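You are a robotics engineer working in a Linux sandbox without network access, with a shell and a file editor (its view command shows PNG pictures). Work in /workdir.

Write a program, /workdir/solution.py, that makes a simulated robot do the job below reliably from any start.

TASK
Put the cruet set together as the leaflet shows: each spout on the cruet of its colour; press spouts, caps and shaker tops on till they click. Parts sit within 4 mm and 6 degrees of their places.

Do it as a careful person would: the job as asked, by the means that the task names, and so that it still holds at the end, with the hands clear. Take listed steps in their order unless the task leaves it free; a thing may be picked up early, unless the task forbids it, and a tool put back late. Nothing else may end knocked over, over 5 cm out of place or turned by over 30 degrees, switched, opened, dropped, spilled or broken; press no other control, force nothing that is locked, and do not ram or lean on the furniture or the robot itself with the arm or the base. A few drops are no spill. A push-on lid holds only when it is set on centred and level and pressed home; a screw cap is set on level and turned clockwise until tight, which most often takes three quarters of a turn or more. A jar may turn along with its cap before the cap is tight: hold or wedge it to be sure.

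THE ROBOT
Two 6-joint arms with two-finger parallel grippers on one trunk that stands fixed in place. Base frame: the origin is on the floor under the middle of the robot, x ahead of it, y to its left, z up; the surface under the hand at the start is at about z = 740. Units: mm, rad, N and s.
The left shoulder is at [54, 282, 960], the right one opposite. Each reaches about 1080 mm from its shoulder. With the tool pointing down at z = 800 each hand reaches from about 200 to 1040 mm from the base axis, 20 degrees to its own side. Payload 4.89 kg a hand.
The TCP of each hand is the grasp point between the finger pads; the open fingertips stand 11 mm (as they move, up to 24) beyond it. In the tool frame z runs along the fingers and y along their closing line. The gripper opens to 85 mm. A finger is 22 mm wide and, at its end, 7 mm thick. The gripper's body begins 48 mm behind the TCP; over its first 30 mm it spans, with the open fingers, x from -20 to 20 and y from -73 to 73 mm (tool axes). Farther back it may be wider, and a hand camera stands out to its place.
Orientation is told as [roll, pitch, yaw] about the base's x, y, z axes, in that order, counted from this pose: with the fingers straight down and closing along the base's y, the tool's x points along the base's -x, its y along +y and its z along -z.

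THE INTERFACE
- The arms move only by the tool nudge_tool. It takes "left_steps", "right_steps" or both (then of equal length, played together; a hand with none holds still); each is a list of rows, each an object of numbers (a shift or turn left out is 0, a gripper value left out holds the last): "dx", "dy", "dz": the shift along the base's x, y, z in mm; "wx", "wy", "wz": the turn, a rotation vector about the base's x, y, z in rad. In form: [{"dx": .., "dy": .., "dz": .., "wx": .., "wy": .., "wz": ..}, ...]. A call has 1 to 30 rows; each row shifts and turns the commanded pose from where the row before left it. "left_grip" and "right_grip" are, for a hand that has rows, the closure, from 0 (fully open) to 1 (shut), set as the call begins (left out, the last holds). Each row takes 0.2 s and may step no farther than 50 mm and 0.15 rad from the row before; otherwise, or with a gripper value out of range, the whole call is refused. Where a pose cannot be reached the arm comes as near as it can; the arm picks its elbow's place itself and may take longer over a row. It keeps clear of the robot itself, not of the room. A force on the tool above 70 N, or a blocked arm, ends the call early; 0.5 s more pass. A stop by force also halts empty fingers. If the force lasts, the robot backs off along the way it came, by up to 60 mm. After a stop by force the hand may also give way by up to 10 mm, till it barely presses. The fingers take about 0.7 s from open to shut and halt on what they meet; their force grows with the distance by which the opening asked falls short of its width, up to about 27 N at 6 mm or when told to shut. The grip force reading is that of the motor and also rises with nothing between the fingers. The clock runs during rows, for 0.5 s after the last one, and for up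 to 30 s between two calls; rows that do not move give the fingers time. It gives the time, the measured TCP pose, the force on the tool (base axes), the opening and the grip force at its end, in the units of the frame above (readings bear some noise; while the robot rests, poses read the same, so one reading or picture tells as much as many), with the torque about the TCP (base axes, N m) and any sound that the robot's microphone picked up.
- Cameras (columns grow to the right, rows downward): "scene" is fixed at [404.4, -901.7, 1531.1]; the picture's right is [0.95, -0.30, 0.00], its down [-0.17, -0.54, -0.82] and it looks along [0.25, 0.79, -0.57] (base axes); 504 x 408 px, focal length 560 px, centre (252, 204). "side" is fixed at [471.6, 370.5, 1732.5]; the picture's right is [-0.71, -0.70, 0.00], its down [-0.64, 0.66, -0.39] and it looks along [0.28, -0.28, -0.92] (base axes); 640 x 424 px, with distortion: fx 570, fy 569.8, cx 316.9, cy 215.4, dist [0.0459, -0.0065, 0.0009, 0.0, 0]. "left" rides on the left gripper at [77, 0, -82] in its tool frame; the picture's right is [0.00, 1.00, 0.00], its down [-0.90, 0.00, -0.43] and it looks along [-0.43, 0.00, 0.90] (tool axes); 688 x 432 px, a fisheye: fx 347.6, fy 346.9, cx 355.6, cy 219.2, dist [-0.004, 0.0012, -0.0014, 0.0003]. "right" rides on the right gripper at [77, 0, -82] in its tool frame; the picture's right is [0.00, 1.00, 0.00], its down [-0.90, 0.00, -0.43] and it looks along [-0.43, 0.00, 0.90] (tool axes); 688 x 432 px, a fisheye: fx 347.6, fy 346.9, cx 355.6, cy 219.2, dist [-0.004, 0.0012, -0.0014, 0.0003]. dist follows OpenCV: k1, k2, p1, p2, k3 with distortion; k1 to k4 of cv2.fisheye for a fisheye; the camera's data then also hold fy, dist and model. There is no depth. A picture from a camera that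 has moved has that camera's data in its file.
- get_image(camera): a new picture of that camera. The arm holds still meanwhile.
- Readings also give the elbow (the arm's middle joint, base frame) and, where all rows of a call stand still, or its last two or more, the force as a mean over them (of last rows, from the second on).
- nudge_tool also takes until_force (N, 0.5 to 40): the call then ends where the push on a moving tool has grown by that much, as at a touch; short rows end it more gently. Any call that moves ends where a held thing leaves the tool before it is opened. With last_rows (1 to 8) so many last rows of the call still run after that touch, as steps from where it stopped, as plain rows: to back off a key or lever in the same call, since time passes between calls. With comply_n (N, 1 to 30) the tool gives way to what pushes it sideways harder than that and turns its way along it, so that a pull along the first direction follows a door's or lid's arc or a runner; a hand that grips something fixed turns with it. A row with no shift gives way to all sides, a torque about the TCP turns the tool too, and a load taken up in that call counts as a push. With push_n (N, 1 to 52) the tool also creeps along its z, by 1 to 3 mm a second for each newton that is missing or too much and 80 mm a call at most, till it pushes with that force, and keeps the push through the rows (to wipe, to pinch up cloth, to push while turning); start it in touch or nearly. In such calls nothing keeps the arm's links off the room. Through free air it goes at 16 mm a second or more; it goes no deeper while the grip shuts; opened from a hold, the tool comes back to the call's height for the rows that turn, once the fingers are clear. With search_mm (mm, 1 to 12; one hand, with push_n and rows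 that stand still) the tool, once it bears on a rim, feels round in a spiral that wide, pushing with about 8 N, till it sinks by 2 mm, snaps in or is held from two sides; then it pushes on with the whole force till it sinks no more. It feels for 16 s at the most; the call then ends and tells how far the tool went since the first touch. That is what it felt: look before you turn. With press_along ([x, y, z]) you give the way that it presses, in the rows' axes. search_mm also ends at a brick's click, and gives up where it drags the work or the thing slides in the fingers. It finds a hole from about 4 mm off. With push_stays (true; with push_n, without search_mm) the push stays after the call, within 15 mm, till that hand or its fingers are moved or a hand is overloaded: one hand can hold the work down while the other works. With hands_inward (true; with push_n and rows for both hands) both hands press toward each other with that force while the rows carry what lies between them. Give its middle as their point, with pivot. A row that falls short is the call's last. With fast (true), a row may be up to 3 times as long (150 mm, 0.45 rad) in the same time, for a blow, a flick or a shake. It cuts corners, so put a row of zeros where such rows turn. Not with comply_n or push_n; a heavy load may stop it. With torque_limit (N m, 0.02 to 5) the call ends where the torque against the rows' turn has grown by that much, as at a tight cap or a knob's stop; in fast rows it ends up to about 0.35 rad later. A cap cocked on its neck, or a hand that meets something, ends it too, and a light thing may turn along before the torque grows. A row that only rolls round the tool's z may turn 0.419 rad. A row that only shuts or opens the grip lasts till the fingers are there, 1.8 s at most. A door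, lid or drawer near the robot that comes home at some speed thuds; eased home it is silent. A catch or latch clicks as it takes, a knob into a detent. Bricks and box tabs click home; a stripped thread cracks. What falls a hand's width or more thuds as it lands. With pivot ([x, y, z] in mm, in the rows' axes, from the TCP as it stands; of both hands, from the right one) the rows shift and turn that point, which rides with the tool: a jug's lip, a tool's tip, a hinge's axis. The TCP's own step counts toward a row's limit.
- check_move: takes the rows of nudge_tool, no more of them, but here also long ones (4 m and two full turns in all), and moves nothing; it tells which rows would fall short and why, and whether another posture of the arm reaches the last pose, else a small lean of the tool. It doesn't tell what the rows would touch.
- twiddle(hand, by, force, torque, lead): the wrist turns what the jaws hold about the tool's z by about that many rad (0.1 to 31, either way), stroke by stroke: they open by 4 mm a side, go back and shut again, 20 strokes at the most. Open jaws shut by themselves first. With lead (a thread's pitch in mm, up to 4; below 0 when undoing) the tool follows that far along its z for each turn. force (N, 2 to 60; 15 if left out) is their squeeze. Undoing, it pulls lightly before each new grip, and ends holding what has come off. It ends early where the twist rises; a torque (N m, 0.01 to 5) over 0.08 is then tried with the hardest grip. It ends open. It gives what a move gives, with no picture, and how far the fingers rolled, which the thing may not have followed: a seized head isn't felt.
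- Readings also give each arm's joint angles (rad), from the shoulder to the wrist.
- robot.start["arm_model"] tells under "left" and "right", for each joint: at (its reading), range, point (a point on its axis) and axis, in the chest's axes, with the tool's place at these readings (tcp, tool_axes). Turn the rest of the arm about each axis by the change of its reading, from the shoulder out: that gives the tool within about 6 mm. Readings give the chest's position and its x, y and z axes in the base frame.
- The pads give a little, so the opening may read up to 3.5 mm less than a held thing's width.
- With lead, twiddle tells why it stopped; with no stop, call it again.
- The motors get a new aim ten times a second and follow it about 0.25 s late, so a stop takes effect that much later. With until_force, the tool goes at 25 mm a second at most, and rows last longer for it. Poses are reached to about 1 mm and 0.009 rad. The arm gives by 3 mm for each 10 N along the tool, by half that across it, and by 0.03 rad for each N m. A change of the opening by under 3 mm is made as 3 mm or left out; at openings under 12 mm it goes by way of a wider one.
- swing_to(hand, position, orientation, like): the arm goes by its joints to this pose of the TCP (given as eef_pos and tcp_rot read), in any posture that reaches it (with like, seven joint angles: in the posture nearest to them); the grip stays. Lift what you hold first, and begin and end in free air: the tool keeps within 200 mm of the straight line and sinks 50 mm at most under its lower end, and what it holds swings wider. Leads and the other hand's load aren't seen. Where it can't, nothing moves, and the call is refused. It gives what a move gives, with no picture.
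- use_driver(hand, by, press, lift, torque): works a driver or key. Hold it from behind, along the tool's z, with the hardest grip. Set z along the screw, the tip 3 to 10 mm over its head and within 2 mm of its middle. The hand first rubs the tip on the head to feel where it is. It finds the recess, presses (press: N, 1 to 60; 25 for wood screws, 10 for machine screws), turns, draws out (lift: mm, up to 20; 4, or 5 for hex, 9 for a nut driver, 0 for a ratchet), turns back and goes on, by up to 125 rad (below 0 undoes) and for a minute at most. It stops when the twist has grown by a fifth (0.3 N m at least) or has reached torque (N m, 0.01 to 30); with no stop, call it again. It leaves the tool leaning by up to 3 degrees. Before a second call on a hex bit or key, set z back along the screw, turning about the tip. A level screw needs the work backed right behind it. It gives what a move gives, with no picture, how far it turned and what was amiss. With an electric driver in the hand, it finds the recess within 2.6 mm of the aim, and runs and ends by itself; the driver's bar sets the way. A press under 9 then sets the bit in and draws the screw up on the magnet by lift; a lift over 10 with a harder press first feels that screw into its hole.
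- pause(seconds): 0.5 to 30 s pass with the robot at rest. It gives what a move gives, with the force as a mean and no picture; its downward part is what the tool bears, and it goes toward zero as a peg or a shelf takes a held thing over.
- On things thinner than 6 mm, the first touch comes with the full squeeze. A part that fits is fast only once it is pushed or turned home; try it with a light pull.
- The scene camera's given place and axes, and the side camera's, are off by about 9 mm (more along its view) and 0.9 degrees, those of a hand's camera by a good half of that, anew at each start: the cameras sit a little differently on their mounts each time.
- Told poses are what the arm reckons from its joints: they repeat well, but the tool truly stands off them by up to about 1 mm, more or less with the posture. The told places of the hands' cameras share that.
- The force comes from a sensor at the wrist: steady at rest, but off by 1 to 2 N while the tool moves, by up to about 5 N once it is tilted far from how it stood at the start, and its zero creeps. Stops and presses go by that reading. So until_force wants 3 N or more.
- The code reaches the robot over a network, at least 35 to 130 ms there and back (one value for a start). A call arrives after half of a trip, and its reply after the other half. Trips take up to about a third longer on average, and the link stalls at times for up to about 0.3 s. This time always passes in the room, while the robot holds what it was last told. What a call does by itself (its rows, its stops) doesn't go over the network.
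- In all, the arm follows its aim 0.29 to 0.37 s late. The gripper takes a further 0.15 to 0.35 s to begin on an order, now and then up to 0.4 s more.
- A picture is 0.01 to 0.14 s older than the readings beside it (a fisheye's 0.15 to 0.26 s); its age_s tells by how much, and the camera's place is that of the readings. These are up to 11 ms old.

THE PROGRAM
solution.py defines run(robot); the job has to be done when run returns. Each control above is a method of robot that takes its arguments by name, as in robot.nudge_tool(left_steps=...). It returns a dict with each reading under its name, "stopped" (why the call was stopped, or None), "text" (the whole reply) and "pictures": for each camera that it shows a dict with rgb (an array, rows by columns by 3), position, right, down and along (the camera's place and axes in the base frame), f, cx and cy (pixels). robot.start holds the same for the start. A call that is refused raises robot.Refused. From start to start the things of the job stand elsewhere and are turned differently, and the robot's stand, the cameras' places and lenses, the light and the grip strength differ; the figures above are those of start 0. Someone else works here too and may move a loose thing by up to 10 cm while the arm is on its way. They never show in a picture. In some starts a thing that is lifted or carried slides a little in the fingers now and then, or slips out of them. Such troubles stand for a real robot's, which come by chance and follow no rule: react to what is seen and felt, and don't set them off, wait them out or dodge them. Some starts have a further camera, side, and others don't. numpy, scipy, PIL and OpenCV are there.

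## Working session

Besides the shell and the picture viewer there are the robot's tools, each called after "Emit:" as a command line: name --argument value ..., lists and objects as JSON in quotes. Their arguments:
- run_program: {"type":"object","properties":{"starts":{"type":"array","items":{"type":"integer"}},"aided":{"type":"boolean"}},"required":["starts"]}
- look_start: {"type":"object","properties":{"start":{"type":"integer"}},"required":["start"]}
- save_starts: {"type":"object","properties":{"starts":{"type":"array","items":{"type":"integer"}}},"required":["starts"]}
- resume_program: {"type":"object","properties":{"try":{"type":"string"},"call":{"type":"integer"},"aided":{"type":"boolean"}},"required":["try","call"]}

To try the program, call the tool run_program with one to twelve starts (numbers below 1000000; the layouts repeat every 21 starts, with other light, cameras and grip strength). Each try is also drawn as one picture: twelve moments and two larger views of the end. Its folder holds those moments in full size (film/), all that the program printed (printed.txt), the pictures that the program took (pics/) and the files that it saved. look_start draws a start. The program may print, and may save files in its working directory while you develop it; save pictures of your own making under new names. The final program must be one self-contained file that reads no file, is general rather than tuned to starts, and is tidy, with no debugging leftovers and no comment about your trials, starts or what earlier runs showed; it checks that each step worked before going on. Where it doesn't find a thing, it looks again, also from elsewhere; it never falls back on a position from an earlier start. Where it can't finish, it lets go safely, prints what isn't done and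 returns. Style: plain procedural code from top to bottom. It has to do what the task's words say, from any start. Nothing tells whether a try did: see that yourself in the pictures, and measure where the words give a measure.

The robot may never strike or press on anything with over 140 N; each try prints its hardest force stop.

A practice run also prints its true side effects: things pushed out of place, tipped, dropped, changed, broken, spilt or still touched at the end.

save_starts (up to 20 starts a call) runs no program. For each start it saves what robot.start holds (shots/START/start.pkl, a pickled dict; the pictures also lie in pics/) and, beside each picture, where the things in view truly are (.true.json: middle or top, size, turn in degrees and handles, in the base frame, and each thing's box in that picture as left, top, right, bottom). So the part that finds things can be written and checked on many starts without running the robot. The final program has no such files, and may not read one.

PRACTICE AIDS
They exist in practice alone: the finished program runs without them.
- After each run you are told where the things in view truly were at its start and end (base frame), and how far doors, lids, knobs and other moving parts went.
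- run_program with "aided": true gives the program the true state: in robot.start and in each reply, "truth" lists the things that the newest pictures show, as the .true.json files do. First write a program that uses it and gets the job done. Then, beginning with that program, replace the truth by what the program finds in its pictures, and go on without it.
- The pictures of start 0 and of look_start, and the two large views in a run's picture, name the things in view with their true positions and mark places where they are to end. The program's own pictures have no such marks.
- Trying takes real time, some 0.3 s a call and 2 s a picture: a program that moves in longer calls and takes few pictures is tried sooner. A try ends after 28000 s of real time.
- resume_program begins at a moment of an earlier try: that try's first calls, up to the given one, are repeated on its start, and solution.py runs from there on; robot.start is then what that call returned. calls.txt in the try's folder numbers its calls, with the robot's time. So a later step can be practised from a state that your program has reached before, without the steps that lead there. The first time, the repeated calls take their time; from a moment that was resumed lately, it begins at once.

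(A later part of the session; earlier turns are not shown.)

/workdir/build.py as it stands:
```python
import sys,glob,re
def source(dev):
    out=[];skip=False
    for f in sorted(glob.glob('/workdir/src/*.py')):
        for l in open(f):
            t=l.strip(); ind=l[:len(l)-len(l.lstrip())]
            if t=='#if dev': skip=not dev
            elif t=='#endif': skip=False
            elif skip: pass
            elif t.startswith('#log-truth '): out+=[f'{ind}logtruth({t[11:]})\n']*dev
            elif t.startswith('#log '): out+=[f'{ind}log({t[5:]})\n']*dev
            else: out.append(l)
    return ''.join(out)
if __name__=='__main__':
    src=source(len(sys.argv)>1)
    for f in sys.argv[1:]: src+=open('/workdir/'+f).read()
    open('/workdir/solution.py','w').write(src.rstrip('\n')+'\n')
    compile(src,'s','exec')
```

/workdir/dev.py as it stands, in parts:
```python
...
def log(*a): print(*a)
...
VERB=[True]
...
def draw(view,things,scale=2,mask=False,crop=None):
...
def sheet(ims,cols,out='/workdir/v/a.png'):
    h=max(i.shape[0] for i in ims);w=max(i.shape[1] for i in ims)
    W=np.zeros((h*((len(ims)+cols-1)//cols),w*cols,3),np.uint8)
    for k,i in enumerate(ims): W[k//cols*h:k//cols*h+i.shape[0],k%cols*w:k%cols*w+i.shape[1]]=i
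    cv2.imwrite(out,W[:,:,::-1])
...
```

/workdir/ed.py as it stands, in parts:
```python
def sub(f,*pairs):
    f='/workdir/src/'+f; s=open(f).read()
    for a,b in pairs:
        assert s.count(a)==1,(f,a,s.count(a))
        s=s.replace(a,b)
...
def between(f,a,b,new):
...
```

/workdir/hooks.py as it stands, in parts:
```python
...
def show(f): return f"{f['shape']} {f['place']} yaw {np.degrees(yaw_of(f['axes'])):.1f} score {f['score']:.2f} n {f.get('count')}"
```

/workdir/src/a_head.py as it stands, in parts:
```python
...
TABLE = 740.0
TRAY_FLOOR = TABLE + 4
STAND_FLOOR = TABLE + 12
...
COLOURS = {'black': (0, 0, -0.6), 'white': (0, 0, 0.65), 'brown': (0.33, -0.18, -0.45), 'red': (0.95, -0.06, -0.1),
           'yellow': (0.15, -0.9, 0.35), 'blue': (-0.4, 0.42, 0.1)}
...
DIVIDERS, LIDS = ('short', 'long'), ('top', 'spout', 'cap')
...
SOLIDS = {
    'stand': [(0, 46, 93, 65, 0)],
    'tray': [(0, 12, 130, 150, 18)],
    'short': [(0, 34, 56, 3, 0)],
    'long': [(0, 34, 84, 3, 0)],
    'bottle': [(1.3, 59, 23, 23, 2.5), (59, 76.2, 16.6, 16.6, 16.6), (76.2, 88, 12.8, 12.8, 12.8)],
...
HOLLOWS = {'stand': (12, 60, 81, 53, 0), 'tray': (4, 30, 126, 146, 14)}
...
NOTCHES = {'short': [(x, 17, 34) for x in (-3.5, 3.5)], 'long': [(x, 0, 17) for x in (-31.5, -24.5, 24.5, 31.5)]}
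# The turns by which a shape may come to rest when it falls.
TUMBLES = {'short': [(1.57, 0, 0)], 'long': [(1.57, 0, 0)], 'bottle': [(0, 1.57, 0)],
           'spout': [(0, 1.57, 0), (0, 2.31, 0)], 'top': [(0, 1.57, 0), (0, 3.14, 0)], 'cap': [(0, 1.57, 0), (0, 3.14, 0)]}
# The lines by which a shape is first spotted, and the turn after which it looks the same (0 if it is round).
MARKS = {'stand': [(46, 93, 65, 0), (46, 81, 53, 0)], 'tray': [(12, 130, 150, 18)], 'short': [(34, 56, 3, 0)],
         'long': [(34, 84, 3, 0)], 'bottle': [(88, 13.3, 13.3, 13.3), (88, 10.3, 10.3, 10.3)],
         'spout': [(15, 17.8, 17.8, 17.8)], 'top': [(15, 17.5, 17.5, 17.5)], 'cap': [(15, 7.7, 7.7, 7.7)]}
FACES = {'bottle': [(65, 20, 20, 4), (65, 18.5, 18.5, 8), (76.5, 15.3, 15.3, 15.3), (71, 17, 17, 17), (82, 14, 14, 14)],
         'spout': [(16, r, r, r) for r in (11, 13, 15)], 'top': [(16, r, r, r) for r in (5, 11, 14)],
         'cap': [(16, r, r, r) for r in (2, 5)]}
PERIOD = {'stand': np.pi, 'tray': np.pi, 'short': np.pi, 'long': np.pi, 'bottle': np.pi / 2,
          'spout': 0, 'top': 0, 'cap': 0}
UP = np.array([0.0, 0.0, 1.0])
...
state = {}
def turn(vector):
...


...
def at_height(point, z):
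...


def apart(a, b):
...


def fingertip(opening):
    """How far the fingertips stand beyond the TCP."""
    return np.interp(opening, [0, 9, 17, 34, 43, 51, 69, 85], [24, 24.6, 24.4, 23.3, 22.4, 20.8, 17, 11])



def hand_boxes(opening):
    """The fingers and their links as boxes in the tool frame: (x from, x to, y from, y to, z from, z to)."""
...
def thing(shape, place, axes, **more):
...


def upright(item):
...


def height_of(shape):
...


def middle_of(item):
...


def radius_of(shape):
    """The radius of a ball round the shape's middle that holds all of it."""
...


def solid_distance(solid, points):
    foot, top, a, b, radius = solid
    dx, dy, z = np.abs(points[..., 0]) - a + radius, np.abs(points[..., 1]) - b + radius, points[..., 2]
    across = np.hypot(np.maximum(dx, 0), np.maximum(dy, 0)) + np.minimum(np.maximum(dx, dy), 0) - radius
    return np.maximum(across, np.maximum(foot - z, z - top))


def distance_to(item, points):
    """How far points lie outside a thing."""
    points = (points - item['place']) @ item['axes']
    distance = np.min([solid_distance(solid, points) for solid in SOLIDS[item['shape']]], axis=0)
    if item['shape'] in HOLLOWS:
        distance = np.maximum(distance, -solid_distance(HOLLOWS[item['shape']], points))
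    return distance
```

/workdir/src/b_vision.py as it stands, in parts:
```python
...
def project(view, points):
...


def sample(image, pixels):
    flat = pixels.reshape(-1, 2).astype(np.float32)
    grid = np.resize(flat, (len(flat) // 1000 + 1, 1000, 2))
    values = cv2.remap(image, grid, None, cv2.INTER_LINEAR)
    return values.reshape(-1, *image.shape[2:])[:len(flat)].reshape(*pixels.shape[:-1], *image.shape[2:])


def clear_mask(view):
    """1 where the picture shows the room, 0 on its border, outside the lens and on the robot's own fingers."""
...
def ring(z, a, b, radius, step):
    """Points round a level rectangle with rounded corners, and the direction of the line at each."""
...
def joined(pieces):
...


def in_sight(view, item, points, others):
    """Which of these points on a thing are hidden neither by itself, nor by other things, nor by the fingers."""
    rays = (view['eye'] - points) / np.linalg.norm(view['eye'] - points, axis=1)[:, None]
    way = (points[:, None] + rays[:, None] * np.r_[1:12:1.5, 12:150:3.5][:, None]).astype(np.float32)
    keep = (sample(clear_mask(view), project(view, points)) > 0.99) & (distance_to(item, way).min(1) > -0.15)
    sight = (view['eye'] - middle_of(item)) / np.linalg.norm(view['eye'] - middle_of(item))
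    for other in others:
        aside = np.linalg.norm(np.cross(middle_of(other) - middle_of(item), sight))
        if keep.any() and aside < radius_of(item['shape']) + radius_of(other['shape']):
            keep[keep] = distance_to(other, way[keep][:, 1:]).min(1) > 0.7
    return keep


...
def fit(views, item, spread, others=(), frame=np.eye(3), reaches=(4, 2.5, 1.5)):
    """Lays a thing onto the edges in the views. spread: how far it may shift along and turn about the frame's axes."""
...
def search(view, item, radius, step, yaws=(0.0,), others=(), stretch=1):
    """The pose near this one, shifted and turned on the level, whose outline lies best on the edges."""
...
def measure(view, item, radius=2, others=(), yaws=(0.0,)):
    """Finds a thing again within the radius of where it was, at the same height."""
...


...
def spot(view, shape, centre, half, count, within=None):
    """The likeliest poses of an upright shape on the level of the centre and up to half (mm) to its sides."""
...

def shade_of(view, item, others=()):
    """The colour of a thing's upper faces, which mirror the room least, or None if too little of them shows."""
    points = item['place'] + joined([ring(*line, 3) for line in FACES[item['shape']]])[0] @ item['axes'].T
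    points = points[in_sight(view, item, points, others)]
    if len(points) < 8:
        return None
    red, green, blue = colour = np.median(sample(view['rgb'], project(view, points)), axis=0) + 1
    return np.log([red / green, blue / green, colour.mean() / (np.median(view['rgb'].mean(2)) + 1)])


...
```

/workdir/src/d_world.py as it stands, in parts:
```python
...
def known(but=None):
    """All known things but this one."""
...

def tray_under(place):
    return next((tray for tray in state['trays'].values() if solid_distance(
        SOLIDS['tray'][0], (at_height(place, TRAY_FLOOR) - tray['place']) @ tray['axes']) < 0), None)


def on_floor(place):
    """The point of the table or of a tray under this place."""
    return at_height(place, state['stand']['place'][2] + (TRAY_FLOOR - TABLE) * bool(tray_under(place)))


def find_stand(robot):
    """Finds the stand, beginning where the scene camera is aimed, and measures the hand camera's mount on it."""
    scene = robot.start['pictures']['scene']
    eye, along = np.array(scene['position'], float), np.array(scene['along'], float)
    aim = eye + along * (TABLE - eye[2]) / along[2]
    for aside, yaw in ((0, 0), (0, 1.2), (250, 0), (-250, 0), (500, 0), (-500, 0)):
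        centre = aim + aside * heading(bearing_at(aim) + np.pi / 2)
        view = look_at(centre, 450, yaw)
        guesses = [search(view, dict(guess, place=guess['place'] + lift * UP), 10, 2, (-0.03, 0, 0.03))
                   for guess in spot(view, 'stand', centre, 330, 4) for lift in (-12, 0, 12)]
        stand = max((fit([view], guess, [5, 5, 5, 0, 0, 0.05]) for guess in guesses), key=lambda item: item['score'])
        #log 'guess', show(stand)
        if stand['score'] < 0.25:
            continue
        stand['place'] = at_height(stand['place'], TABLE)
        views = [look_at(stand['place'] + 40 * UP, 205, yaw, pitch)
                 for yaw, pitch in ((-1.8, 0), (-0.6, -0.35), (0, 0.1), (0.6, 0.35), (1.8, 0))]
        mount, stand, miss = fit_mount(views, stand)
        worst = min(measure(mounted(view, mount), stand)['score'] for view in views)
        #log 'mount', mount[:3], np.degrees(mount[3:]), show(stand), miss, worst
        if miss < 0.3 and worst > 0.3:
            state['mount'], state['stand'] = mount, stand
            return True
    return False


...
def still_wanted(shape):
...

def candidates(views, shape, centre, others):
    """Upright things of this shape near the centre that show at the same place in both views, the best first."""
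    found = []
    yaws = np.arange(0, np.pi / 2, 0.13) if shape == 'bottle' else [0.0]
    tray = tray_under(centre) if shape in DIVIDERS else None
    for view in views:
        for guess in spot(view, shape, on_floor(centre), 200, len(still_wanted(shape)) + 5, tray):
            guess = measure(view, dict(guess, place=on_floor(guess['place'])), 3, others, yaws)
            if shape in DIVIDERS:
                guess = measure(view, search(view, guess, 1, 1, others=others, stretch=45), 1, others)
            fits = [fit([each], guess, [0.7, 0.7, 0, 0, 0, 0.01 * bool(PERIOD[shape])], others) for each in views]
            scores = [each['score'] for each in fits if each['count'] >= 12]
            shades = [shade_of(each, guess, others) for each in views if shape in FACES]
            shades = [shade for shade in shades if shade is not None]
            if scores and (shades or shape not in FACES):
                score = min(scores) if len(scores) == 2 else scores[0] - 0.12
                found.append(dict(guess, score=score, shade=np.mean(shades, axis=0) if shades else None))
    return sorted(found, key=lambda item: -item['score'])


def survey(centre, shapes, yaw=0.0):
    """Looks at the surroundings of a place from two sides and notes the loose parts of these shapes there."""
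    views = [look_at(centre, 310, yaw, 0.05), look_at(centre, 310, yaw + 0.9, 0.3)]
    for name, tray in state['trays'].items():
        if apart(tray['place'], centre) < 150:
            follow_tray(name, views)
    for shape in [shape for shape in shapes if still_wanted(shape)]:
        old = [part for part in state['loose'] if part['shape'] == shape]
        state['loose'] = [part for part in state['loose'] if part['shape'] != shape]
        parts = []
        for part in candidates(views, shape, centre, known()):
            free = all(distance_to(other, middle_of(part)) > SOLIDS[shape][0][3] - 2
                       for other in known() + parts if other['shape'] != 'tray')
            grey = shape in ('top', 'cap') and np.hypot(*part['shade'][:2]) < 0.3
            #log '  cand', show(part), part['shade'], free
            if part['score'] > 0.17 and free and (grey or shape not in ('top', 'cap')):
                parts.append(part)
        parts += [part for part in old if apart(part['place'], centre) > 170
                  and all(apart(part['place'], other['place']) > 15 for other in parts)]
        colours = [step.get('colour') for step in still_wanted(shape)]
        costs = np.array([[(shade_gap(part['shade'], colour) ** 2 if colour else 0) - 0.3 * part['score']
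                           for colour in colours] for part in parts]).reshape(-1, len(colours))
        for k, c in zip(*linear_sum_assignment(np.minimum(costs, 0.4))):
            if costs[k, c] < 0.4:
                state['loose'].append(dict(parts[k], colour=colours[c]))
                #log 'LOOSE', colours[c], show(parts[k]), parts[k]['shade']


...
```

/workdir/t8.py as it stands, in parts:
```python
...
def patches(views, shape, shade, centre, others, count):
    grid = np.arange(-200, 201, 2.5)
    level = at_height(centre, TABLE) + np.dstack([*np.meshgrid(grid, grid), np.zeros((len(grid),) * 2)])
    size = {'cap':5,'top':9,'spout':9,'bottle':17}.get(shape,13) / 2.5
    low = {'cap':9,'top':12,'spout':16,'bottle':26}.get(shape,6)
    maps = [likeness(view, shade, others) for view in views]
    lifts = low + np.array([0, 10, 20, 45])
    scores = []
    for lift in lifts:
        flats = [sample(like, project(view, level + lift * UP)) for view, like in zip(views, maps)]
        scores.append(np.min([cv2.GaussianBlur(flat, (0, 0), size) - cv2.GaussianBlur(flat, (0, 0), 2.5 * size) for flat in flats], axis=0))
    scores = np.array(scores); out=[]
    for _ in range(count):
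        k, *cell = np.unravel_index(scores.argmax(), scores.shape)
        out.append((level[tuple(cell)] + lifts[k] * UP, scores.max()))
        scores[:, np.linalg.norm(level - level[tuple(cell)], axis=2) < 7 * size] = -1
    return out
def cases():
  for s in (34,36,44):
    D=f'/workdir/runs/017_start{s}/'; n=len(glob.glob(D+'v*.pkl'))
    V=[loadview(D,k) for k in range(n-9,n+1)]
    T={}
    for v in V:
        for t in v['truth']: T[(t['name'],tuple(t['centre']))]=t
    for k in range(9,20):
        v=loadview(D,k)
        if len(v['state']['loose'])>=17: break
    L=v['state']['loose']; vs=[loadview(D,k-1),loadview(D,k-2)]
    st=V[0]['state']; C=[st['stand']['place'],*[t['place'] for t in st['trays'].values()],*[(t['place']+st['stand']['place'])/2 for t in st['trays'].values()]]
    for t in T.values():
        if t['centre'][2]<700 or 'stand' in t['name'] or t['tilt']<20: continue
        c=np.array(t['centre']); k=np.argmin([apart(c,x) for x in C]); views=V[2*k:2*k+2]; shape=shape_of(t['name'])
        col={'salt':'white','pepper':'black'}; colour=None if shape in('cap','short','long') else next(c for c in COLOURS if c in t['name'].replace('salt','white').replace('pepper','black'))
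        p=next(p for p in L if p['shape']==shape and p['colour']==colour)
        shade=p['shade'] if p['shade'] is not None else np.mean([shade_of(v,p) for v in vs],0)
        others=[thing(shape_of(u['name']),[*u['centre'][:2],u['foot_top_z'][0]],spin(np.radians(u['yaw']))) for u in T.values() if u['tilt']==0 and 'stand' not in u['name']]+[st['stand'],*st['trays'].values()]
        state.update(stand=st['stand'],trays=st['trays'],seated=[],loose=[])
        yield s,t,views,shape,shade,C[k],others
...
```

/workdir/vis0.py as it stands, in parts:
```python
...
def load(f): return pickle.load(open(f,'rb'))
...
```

```bash
cd /workdir && python3 - <<'E'
from ed import *
sub('a_head.py',
("""# The turns by which a shape may come to rest when it falls.
TUMBLES = {'short': [(1.57, 0, 0)], 'long': [(1.57, 0, 0)], 'bottle': [(0, 1.57, 0)],
           'spout': [(0, 1.57, 0), (0, 2.31, 0)], 'top': [(0, 1.57, 0), (0, 3.14, 0)], 'cap': [(0, 1.57, 0), (0, 3.14, 0)]}
""","""# The angles by which a part may be tipped over when it has fallen.
TIPS = {'short': (1.57,), 'long': (1.57,), 'bottle': (0.4, 1.15, 1.57, 1.9), 'spout': (0, 0.7, 1.57, 2.31, np.pi),
        'top': (0, 0.7, 1.57, 2.4, np.pi), 'cap': (0, 0.7, 1.57, 2.4, np.pi)}
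"""),
("""    'short': [(0, 34, 56, 3, 0)],""","""    'easel': [(0, 100, 260, 130, 0), (100, 200, 260, 90, 0), (200, 330, 260, 50, 0)],
    'short': [(0, 34, 56, 3, 0)],"""),
("""         'cap': [(16, r, r, r) for r in (2, 5)]}""","""         'cap': [(16, r, r, r) for r in (2, 5)], 'short': [(34, 50, 1, 0)], 'long': [(34, 78, 1, 0)]}"""),
("""17, 11])



def hand_boxes""","""17, 11])


def hand_boxes"""),
("""def solid_distance(solid, points):""","""def tipped(shape, middle, angle):
    \"\"\"A part that is tipped over by this angle: a divider onto its face, the others about their y axis.\"\"\"
    axes = turn([angle, 0, 0] if shape in DIVIDERS else [0, angle, 0])
    return thing(shape, middle - axes[:, 2] * height_of(shape) / 2, axes)


def solid_distance(solid, points):"""),
("""    return distance
""","""    return distance


def is_over(item, points, margin=0):
    \"\"\"Whether points lie over a thing's foot.\"\"\"
    return solid_distance((-np.inf, np.inf, *SOLIDS[item['shape']][0][2:]), (points - item['place']) @ item['axes']) < margin
"""))
sub('b_vision.py',
("""def in_sight(view""","""def rims_of(item):
    \"\"\"Points on the upper and lower rims of a thing's solids.\"\"\"
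    points = joined([ring(z, *solid[2:], 4) for solid in SOLIDS[item['shape']] for z in solid[:2]])[0]
    return item['place'] + points @ item['axes'].T


def in_sight(view"""),
("""def sample(image""","""def on_sight(view, point, z):
    \"\"\"The point at this height that shows at the same pixel as the given one.\"\"\"
    return view['eye'] + (point - view['eye']) * (z - view['eye'][2]) / (point[2] - view['eye'][2])


def sample(image"""))
between('b_vision.py','def shade_of','','''def shades_in(view, rgb):
    red, green, blue = np.moveaxis(rgb + 1.0, -1, 0)
    brightness = (red + green + blue) / 3 / (np.median(view['rgb'].mean(2)) + 1)
    return np.log(np.stack([red / green, blue / green, brightness], axis=-1))


def shade_gap(shade, other):
    return np.linalg.norm((shade - other) * [1, 1, 0.4], axis=-1)


def shade_of(views, item, others=()):
    """The colour of a thing's upper faces, which mirror the room least, or None if too little of them shows."""
    _, top, *size = SOLIDS[item['shape']][0]
    lines = FACES[item['shape']] if upright(item) else [(share * top, *size) for share in (0.2, 0.4, 0.6)]
    points = item['place'] + joined([ring(*line, 3) for line in lines])[0] @ item['axes'].T
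    seen = [(view, points[in_sight(view, item, points, others)]) for view in views]
    shades = [shades_in(view, np.median(sample(view['rgb'], project(view, points)), axis=0))
              for view, points in seen if len(points) >= 8]
    return np.mean(shades, axis=0) if shades else None


def patches(views, points, shade, size, count):
    """Of these points (levels of a square grid), those where all views show a patch of this shade and size."""
    step = np.linalg.norm(points[0, 0, 1] - points[0, 0, 0])
    scores = np.full(points.shape[:3], np.inf)
    for view in views:
        gaps = shade_gap(shades_in(view, cv2.GaussianBlur(view['rgb'], (0, 0), 1.0)), shade)
        likeness = np.float32(clear_mask(view) / (1 + (gaps / (0.12 + 0.25 * np.hypot(*shade[:2]))) ** 2))
        scores = np.minimum(scores, [cv2.GaussianBlur(flat, (0, 0), size / step)
                                     - cv2.GaussianBlur(flat, (0, 0), 2.5 * size / step)
                                     for flat in sample(likeness, project(view, points))])
    return scores

''')
sub('b_vision.py',('''def patches(views, points, shade, size, count):
    """Of these points (levels of a square grid), those where all views show a patch of this shade and size."""
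    step = np.linalg.norm(points[0, 0, 1] - points[0, 0, 0])
''','''def patch_scores(views, points, shade, size):
    """For points on level square grids: how clearly all views show a patch of this shade there. size is in cells."""
'''),('''[cv2.GaussianBlur(flat, (0, 0), size / step)
                                     - cv2.GaussianBlur(flat, (0, 0), 2.5 * size / step)
''','''[cv2.GaussianBlur(flat, (0, 0), size) - cv2.GaussianBlur(flat, (0, 0), 2.5 * size)
'''))
between('d_world.py','def tray_under','def find_stand','''def tray_under(place):
    return next((tray for tray in state['trays'].values() if is_over(tray, place)), None)


def on_floor(place):
    """The point under this place on the floor of the stand or of a tray, or on the table."""
    floor = STAND_FLOOR if is_over(state['stand'], place) else TRAY_FLOOR if tray_under(place) else TABLE
    return at_height(place, state['stand']['place'][2] + floor - TABLE)


def rested(item):
    """The thing raised or lowered so that it rests on the floor under its middle."""
    return dict(item, place=item['place'] + (on_floor(middle_of(item))[2] - rims_of(item)[:, 2].min()) * UP)


''')
between('d_world.py','def candidates','def survey','''def standing(views, shape, centre, others):
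    """Things of this shape that stand near the centre and show at the same place in both views, the best first."""
    found = []
    yaws = np.arange(0, np.pi / 2, 0.13) if shape == 'bottle' else [0.0]
    tray = tray_under(centre) if shape in DIVIDERS else None
    mark = MARKS[shape][0][0]
    for view in views:
        for guess in spot(view, shape, on_floor(centre), 200, len(still_wanted(shape)) + 5, tray):
            place = on_floor(on_sight(view, guess['place'] + mark * UP, on_floor(guess['place'])[2] + mark))
            guess = measure(view, dict(guess, place=place), 3, others, yaws)
            if shape in DIVIDERS:
                guess = measure(view, search(view, guess, 1, 1, others=others, stretch=45), 1, others)
            for pose in [guess] + [tipped(shape, middle_of(guess), np.pi)] * (shape in ('top', 'cap')):
                fits = [fit([each], pose, [0.7, 0.7, 0, 0, 0, 0.01 * bool(PERIOD[shape])], others) for each in views]
                scores = [each['score'] for each in fits if each['count']]
                shade = shade_of(views, guess, others)
                if scores and shade is not None:
                    found.append(dict(pose, score=min(scores) - 0.12 * (len(scores) < 2), shade=shade))
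    return sorted(found, key=lambda item: -item['score'])


def patches(views, shape, shade, centre, others):
    """Places near the centre, low down or on the stand, that show a patch of this shade and hold no known thing."""
    size = {'cap': 6, 'top': 9, 'spout': 9, 'bottle': 17}.get(shape, 13)
    grid = np.arange(-200, 201, 2.5)
    ys, zs, xs = np.meshgrid(grid, np.arange(size, 125, 10), grid)
    points = at_height(centre, TABLE) + np.stack([xs, ys, zs], axis=-1)
    scores = patch_scores(views, points, shade, size / 2.5)
    scores[(zs > size + 25) & ~is_over(state['stand'], points, 10)] = -1
    for other in others:
        near = np.linalg.norm(points - middle_of(other), axis=-1) < radius_of(other['shape'])
        scores[near] -= distance_to(other, points[near]) < 0
    places = []
    for _ in range(6 if shape == 'bottle' else 12):
        places.append(points[np.unravel_index(scores.argmax(), scores.shape)])
        scores[np.linalg.norm((points - places[-1]) * [1, 1, 0.5], axis=-1) < 2.5 * size] = -1
    return places


def fallen(views, shape, shade, centre):
    """Things of this shape and shade that lie near the centre in any way, the best first."""
    others, found = known(), []
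    step = np.clip(radius_of(shape) / 9, 1.5, 4)
    yaws = np.arange(0, 2 * np.pi, 1.6 * step / radius_of(shape))
    for place in patches(views, shape, shade, centre, others):
        guesses = []
        for angle in TIPS[shape]:
            low = middle_of(rested(tipped(shape, place, angle)))[2]
            heights = [low] + [place[2]] * bool(place[2] > low + 15 and is_over(state['stand'], place, 10))
            guesses += [search(view, tipped(shape, on_sight(view, place, z), angle), 0.4 * radius_of(shape) + 5, step,
                               yaws if np.sin(angle) > 0.1 else [0], others) for view in views for z in heights]
        for guess in sorted(guesses, key=lambda item: -item['score'])[:5]:
            for reaches in ((9, 6), (6, 4), (4, 2.5, 1.5)):
                if shape in DIVIDERS:
                    guess = search(views[0], guess, 1, 1, (0, np.pi), others, stretch=40)
                guess = fit(views, guess, [5, 5, 5, 0.15, 0.15, 0.15], others, reaches=reaches)
            seen = shade_of(views, guess, others)
            free = all(distance_to(other, rims_of(guess)).min() > -4 for other in others)
            #log '  fallen?', show(guess), 'tilt %.0f' % np.degrees(np.arccos(guess['axes'][2, 2])), seen, free
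            if free and seen is not None and shade_gap(seen, shade) < 0.25 + 0.25 * np.hypot(*shade[:2]):
                found.append(dict(guess, shade=shade))
    return sorted(found, key=lambda item: -item['score'])


''')
sub('d_world.py',("candidates(views, shape, centre, known())","standing(views, shape, centre, known())"),("shade_gap(part['shade'], colour)","shade_gap(part['shade'], COLOURS[colour])"))
E
cat > t9.py <<'E'
from t8 import cases
from dev import *
import time,sys
VERB[0]=False
res=[]
for i,(s,t,views,shape,shade,centre,others) in enumerate(cases()):
    if i%2!=int(sys.argv[1]): continue
    state['loose']=[o for o in others if o['shape'] not in HOLLOWS]
    t0=time.time(); c=np.array(t['centre'])
    F=fallen(views,shape,shade,centre); res.append((i,F))
    d=lambda f:f"{f['score']:.2f} n{f['count']} d{np.linalg.norm(middle_of(f)-c):.0f} t{np.degrees(np.arccos(f['axes'][2,2])):.0f} z{middle_of(f)[2]:.0f}"
    S=[f for f in standing(views,shape,centre,known()) if apart(middle_of(f),c)<20]
    print(i,s,t['name'],t['tilt'],'%.0fs'%(time.time()-t0),'| near:',[d(f) for f in F if apart(middle_of(f),c)<15][:2],'| far:',[d(f) for f in F if apart(middle_of(f),c)>25][:2],'| standing',[d(f) for f in S if upright(f)][:1],[d(f) for f in S if not upright(f)][:1],flush=True)
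pickle.dump(res,open(f'fine{sys.argv[1]}.pkl','wb'))
E
sed -i "s/else np.mean(\[shade_of(v,p) for v in vs\],0)/else shade_of(vs,p)/" t8.py
export OMP_NUM_THREADS=1 OPENBLAS_NUM_THREADS=1; (python3 t9.py 0 > o0.txt 2>&1 & python3 t9.py 1 > o1.txt 2>&1; wait); cat o0.txt o1.txt | sort -n | tr -d "'"
```

```text
                                                                                                                                                                                                                                    ~^^^
                                                                                                                                                                                                                                    ~^^^
                                    ~^^^^^^^^^
                                    ~^^^^^^^^^
    d=lambda f:f"{f[score]:.2f} n{f[count]} d{np.linalg.norm(middle_of(f)-c):.0f} t{np.degrees(np.arccos(f[axes][2,2])):.0f} z{middle_of(f)[2]:.0f}"
    d=lambda f:f"{f[score]:.2f} n{f[count]} d{np.linalg.norm(middle_of(f)-c):.0f} t{np.degrees(np.arccos(f[axes][2,2])):.0f} z{middle_of(f)[2]:.0f}"
    print(i,s,t[name],t[tilt],%.0fs%(time.time()-t0),| near:,[d(f) for f in F if apart(middle_of(f),c)<15][:2],| far:,[d(f) for f in F if apart(middle_of(f),c)>25][:2],| standing,[d(f) for f in S if upright(f)][:1],[d(f) for f in S if not upright(f)][:1],flush=True)
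    print(i,s,t[name],t[tilt],%.0fs%(time.time()-t0),| near:,[d(f) for f in F if apart(middle_of(f),c)<15][:2],| far:,[d(f) for f in F if apart(middle_of(f),c)>25][:2],| standing,[d(f) for f in S if upright(f)][:1],[d(f) for f in S if not upright(f)][:1],flush=True)
  File "/workdir/t9.py", line 11, in <lambda>
  File "/workdir/t9.py", line 11, in <lambda>
  File "/workdir/t9.py", line 13, in <module>
  File "/workdir/t9.py", line 13, in <module>
0 34 short divider 180 12s | near: [] | far: [0.13 n392 d178 t64 z759, 0.12 n416 d120 t74 z751] | standing [0.42 n176 d1 t0 z761] []
KeyError: count
KeyError: count
Traceback (most recent call last):
Traceback (most recent call last):
1 34 brown soy cruet 90 38s | near: [0.21 n356 d1 t90 z764, 0.21 n356 d1 t90 z764] | far: [0.04 n424 d220 t85 z774, 0.02 n340 d219 t108 z775] | standing [] []
2 34 red ketchup cruet 77 28s | near: [0.33 n586 d2 t77 z774, 0.33 n586 d2 t77 z774] | far: [0.15 n413 d39 t111 z764, 0.10 n489 d38 t69 z779] | standing [] []
3 34 white spout cap 90 9s | near: [0.09 n160 d13 t96 z743, 0.08 n132 d17 t38 z764] | far: [0.37 n121 d113 t2 z792, 0.36 n121 d113 t2 z793] | standing [] []
4 34 blue cruet spout 133 15s | near: [] | far: [] | standing [-0.03 n162 d8 t0 z755] []
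6 34 yellow cruet spout 90 15s | near: [0.23 n317 d1 t89 z756, 0.23 n315 d1 t89 z756] | far: [] | standing [0.11 n161 d11 t0 z755] []
8 36 short divider 91 18s | near: [0.36 n491 d5 t90 z755, 0.36 n487 d5 t90 z754] | far: [0.24 n376 d227 t125 z828, 0.23 n378 d227 t126 z829] | standing [0.11 n184 d17 t0 z760] []
10 36 brown soy cruet 90 23s | near: [0.30 n472 d4 t91 z764, 0.28 n424 d4 t88 z764] | far: [0.05 n335 d346 t122 z767, 0.03 n294 d229 t113 z763] | standing [] []
12 36 red ketchup cruet 90 32s | near: [0.32 n472 d2 t90 z777, 0.32 n472 d2 t89 z777] | far: [0.15 n464 d25 t89 z776] | standing [0.01 n258 d22 t0 z795] []
14 36 brown cruet spout 132 20s | near: [0.44 n284 d3 t132 z754, 0.43 n284 d3 t132 z754] | far: [0.15 n202 d307 t169 z747, 0.14 n205 d305 t170 z748] | standing [0.23 n129 d6 t0 z759] []
16 44 brown soy cruet 90 30s | near: [0.21 n399 d3 t90 z765, 0.21 n400 d3 t90 z765] | far: [0.08 n423 d178 t65 z770, 0.08 n442 d80 t26 z837] | standing [] []
18 44 red ketchup cruet 110 29s | near: [0.37 n441 d1 t109 z770, 0.37 n441 d1 t108 z770] | far: [0.10 n463 d33 t93 z765, 0.07 n518 d45 t20 z806] | standing [] []
```

```bash
cd /workdir && sed -i "s/n{f\['count'\]} //" t9.py && export OMP_NUM_THREADS=1 OPENBLAS_NUM_THREADS=1; sed -i "s/if i%2!=int(sys.argv\[1\]): continue/if str(i) not in sys.argv[2:]: continue/" t9.py; (python3 t9.py 0 3 5 7 9 11 20 > o0.txt 2>&1 & python3 t9.py 1 13 15 17 19 > o1.txt 2>&1; wait); cat o0.txt o1.txt | sort -n | tr -d "'"; cat > t7.py <<'E'
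from t8 import cases
from dev import *
R=dict(pickle.load(open('fine0.pkl','rb'))+pickle.load(open('fine1.pkl','rb')))
ims=[]
for i,(s,t,views,shape,shade,centre,others) in enumerate(cases()):
    if i in (3,9,11,13,15,20):
        F=R[i]; c=np.array(t['centre'])
        for f in (F[:1]+[f for f in F if apart(middle_of(f),c)>25][:1]+F[:1])[:2]:
            for v in views:
                im=cv2.resize(draw(v,[f],2,crop=(middle_of(f),int(radius_of(shape)*1.3+15))),(180,180)); cv2.putText(im,f"{i} {f['score']:.2f}",(2,14),0,.5,(0,255,0),1); ims.append(im)
sheet(ims,8)
E
python3 t7.py
```

```text
3 34 white spout cap 90 9s | near: [0.09 d13 t96 z743, 0.08 d17 t38 z764] | far: [0.37 d113 t2 z792, 0.36 d113 t2 z793] | standing [] []
5 34 white spout cap 90 9s | near: [0.16 d4 t16 z752, 0.14 d1 t7 z748] | far: [0.37 d131 t2 z792, 0.36 d131 t2 z793] | standing [0.20 d4 t0 z747] [0.14 d2 t180 z747]
7 34 white spout cap 180 9s | near: [] | far: [0.37 d67 t2 z792, 0.36 d67 t2 z793] | standing [0.41 d1 t0 z747] [0.47 d1 t180 z747]
9 36 short divider 90 20s | near: [0.36 d12 t90 z755, 0.36 d12 t90 z754] | far: [0.24 d239 t125 z828, 0.23 d239 t126 z829] | standing [0.15 d22 t0 z760] []
11 36 yellow patis cruet 54 29s | near: [0.06 d42 t91 z825] | far: [0.09 d29 t90 z773, 0.07 d29 t53 z775] | standing [0.01 d16 t0 z783] []
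13 36 square salt shaker 90 21s | near: [] | far: [0.17 d287 t95 z762, 0.16 d287 t94 z762] | standing [] []
15 44 short divider 97 13s | near: [0.41 d9 t87 z745, 0.39 d9 t89 z746] | far: [0.07 d216 t106 z736, 0.05 d199 t69 z744] | standing [] []
17 44 yellow patis cruet 101 26s | near: [0.32 d0 t104 z772, 0.32 d0 t104 z772] | far: [0.05 d31 t97 z776] | standing [-0.02 d24 t0 z788] []
19 44 brown cruet spout 133 23s | near: [0.40 d2 t133 z763, 0.40 d2 t133 z763] | far: [0.09 d135 t90 z771, 0.08 d94 t149 z757] | standing [0.13 d6 t0 z767] []
20 44 white spout cap 180 9s | near: [] | far: [0.48 d127 t21 z748, 0.48 d127 t22 z749] | standing [0.32 d2 t0 z751] [0.39 d2 t180 z751]
```

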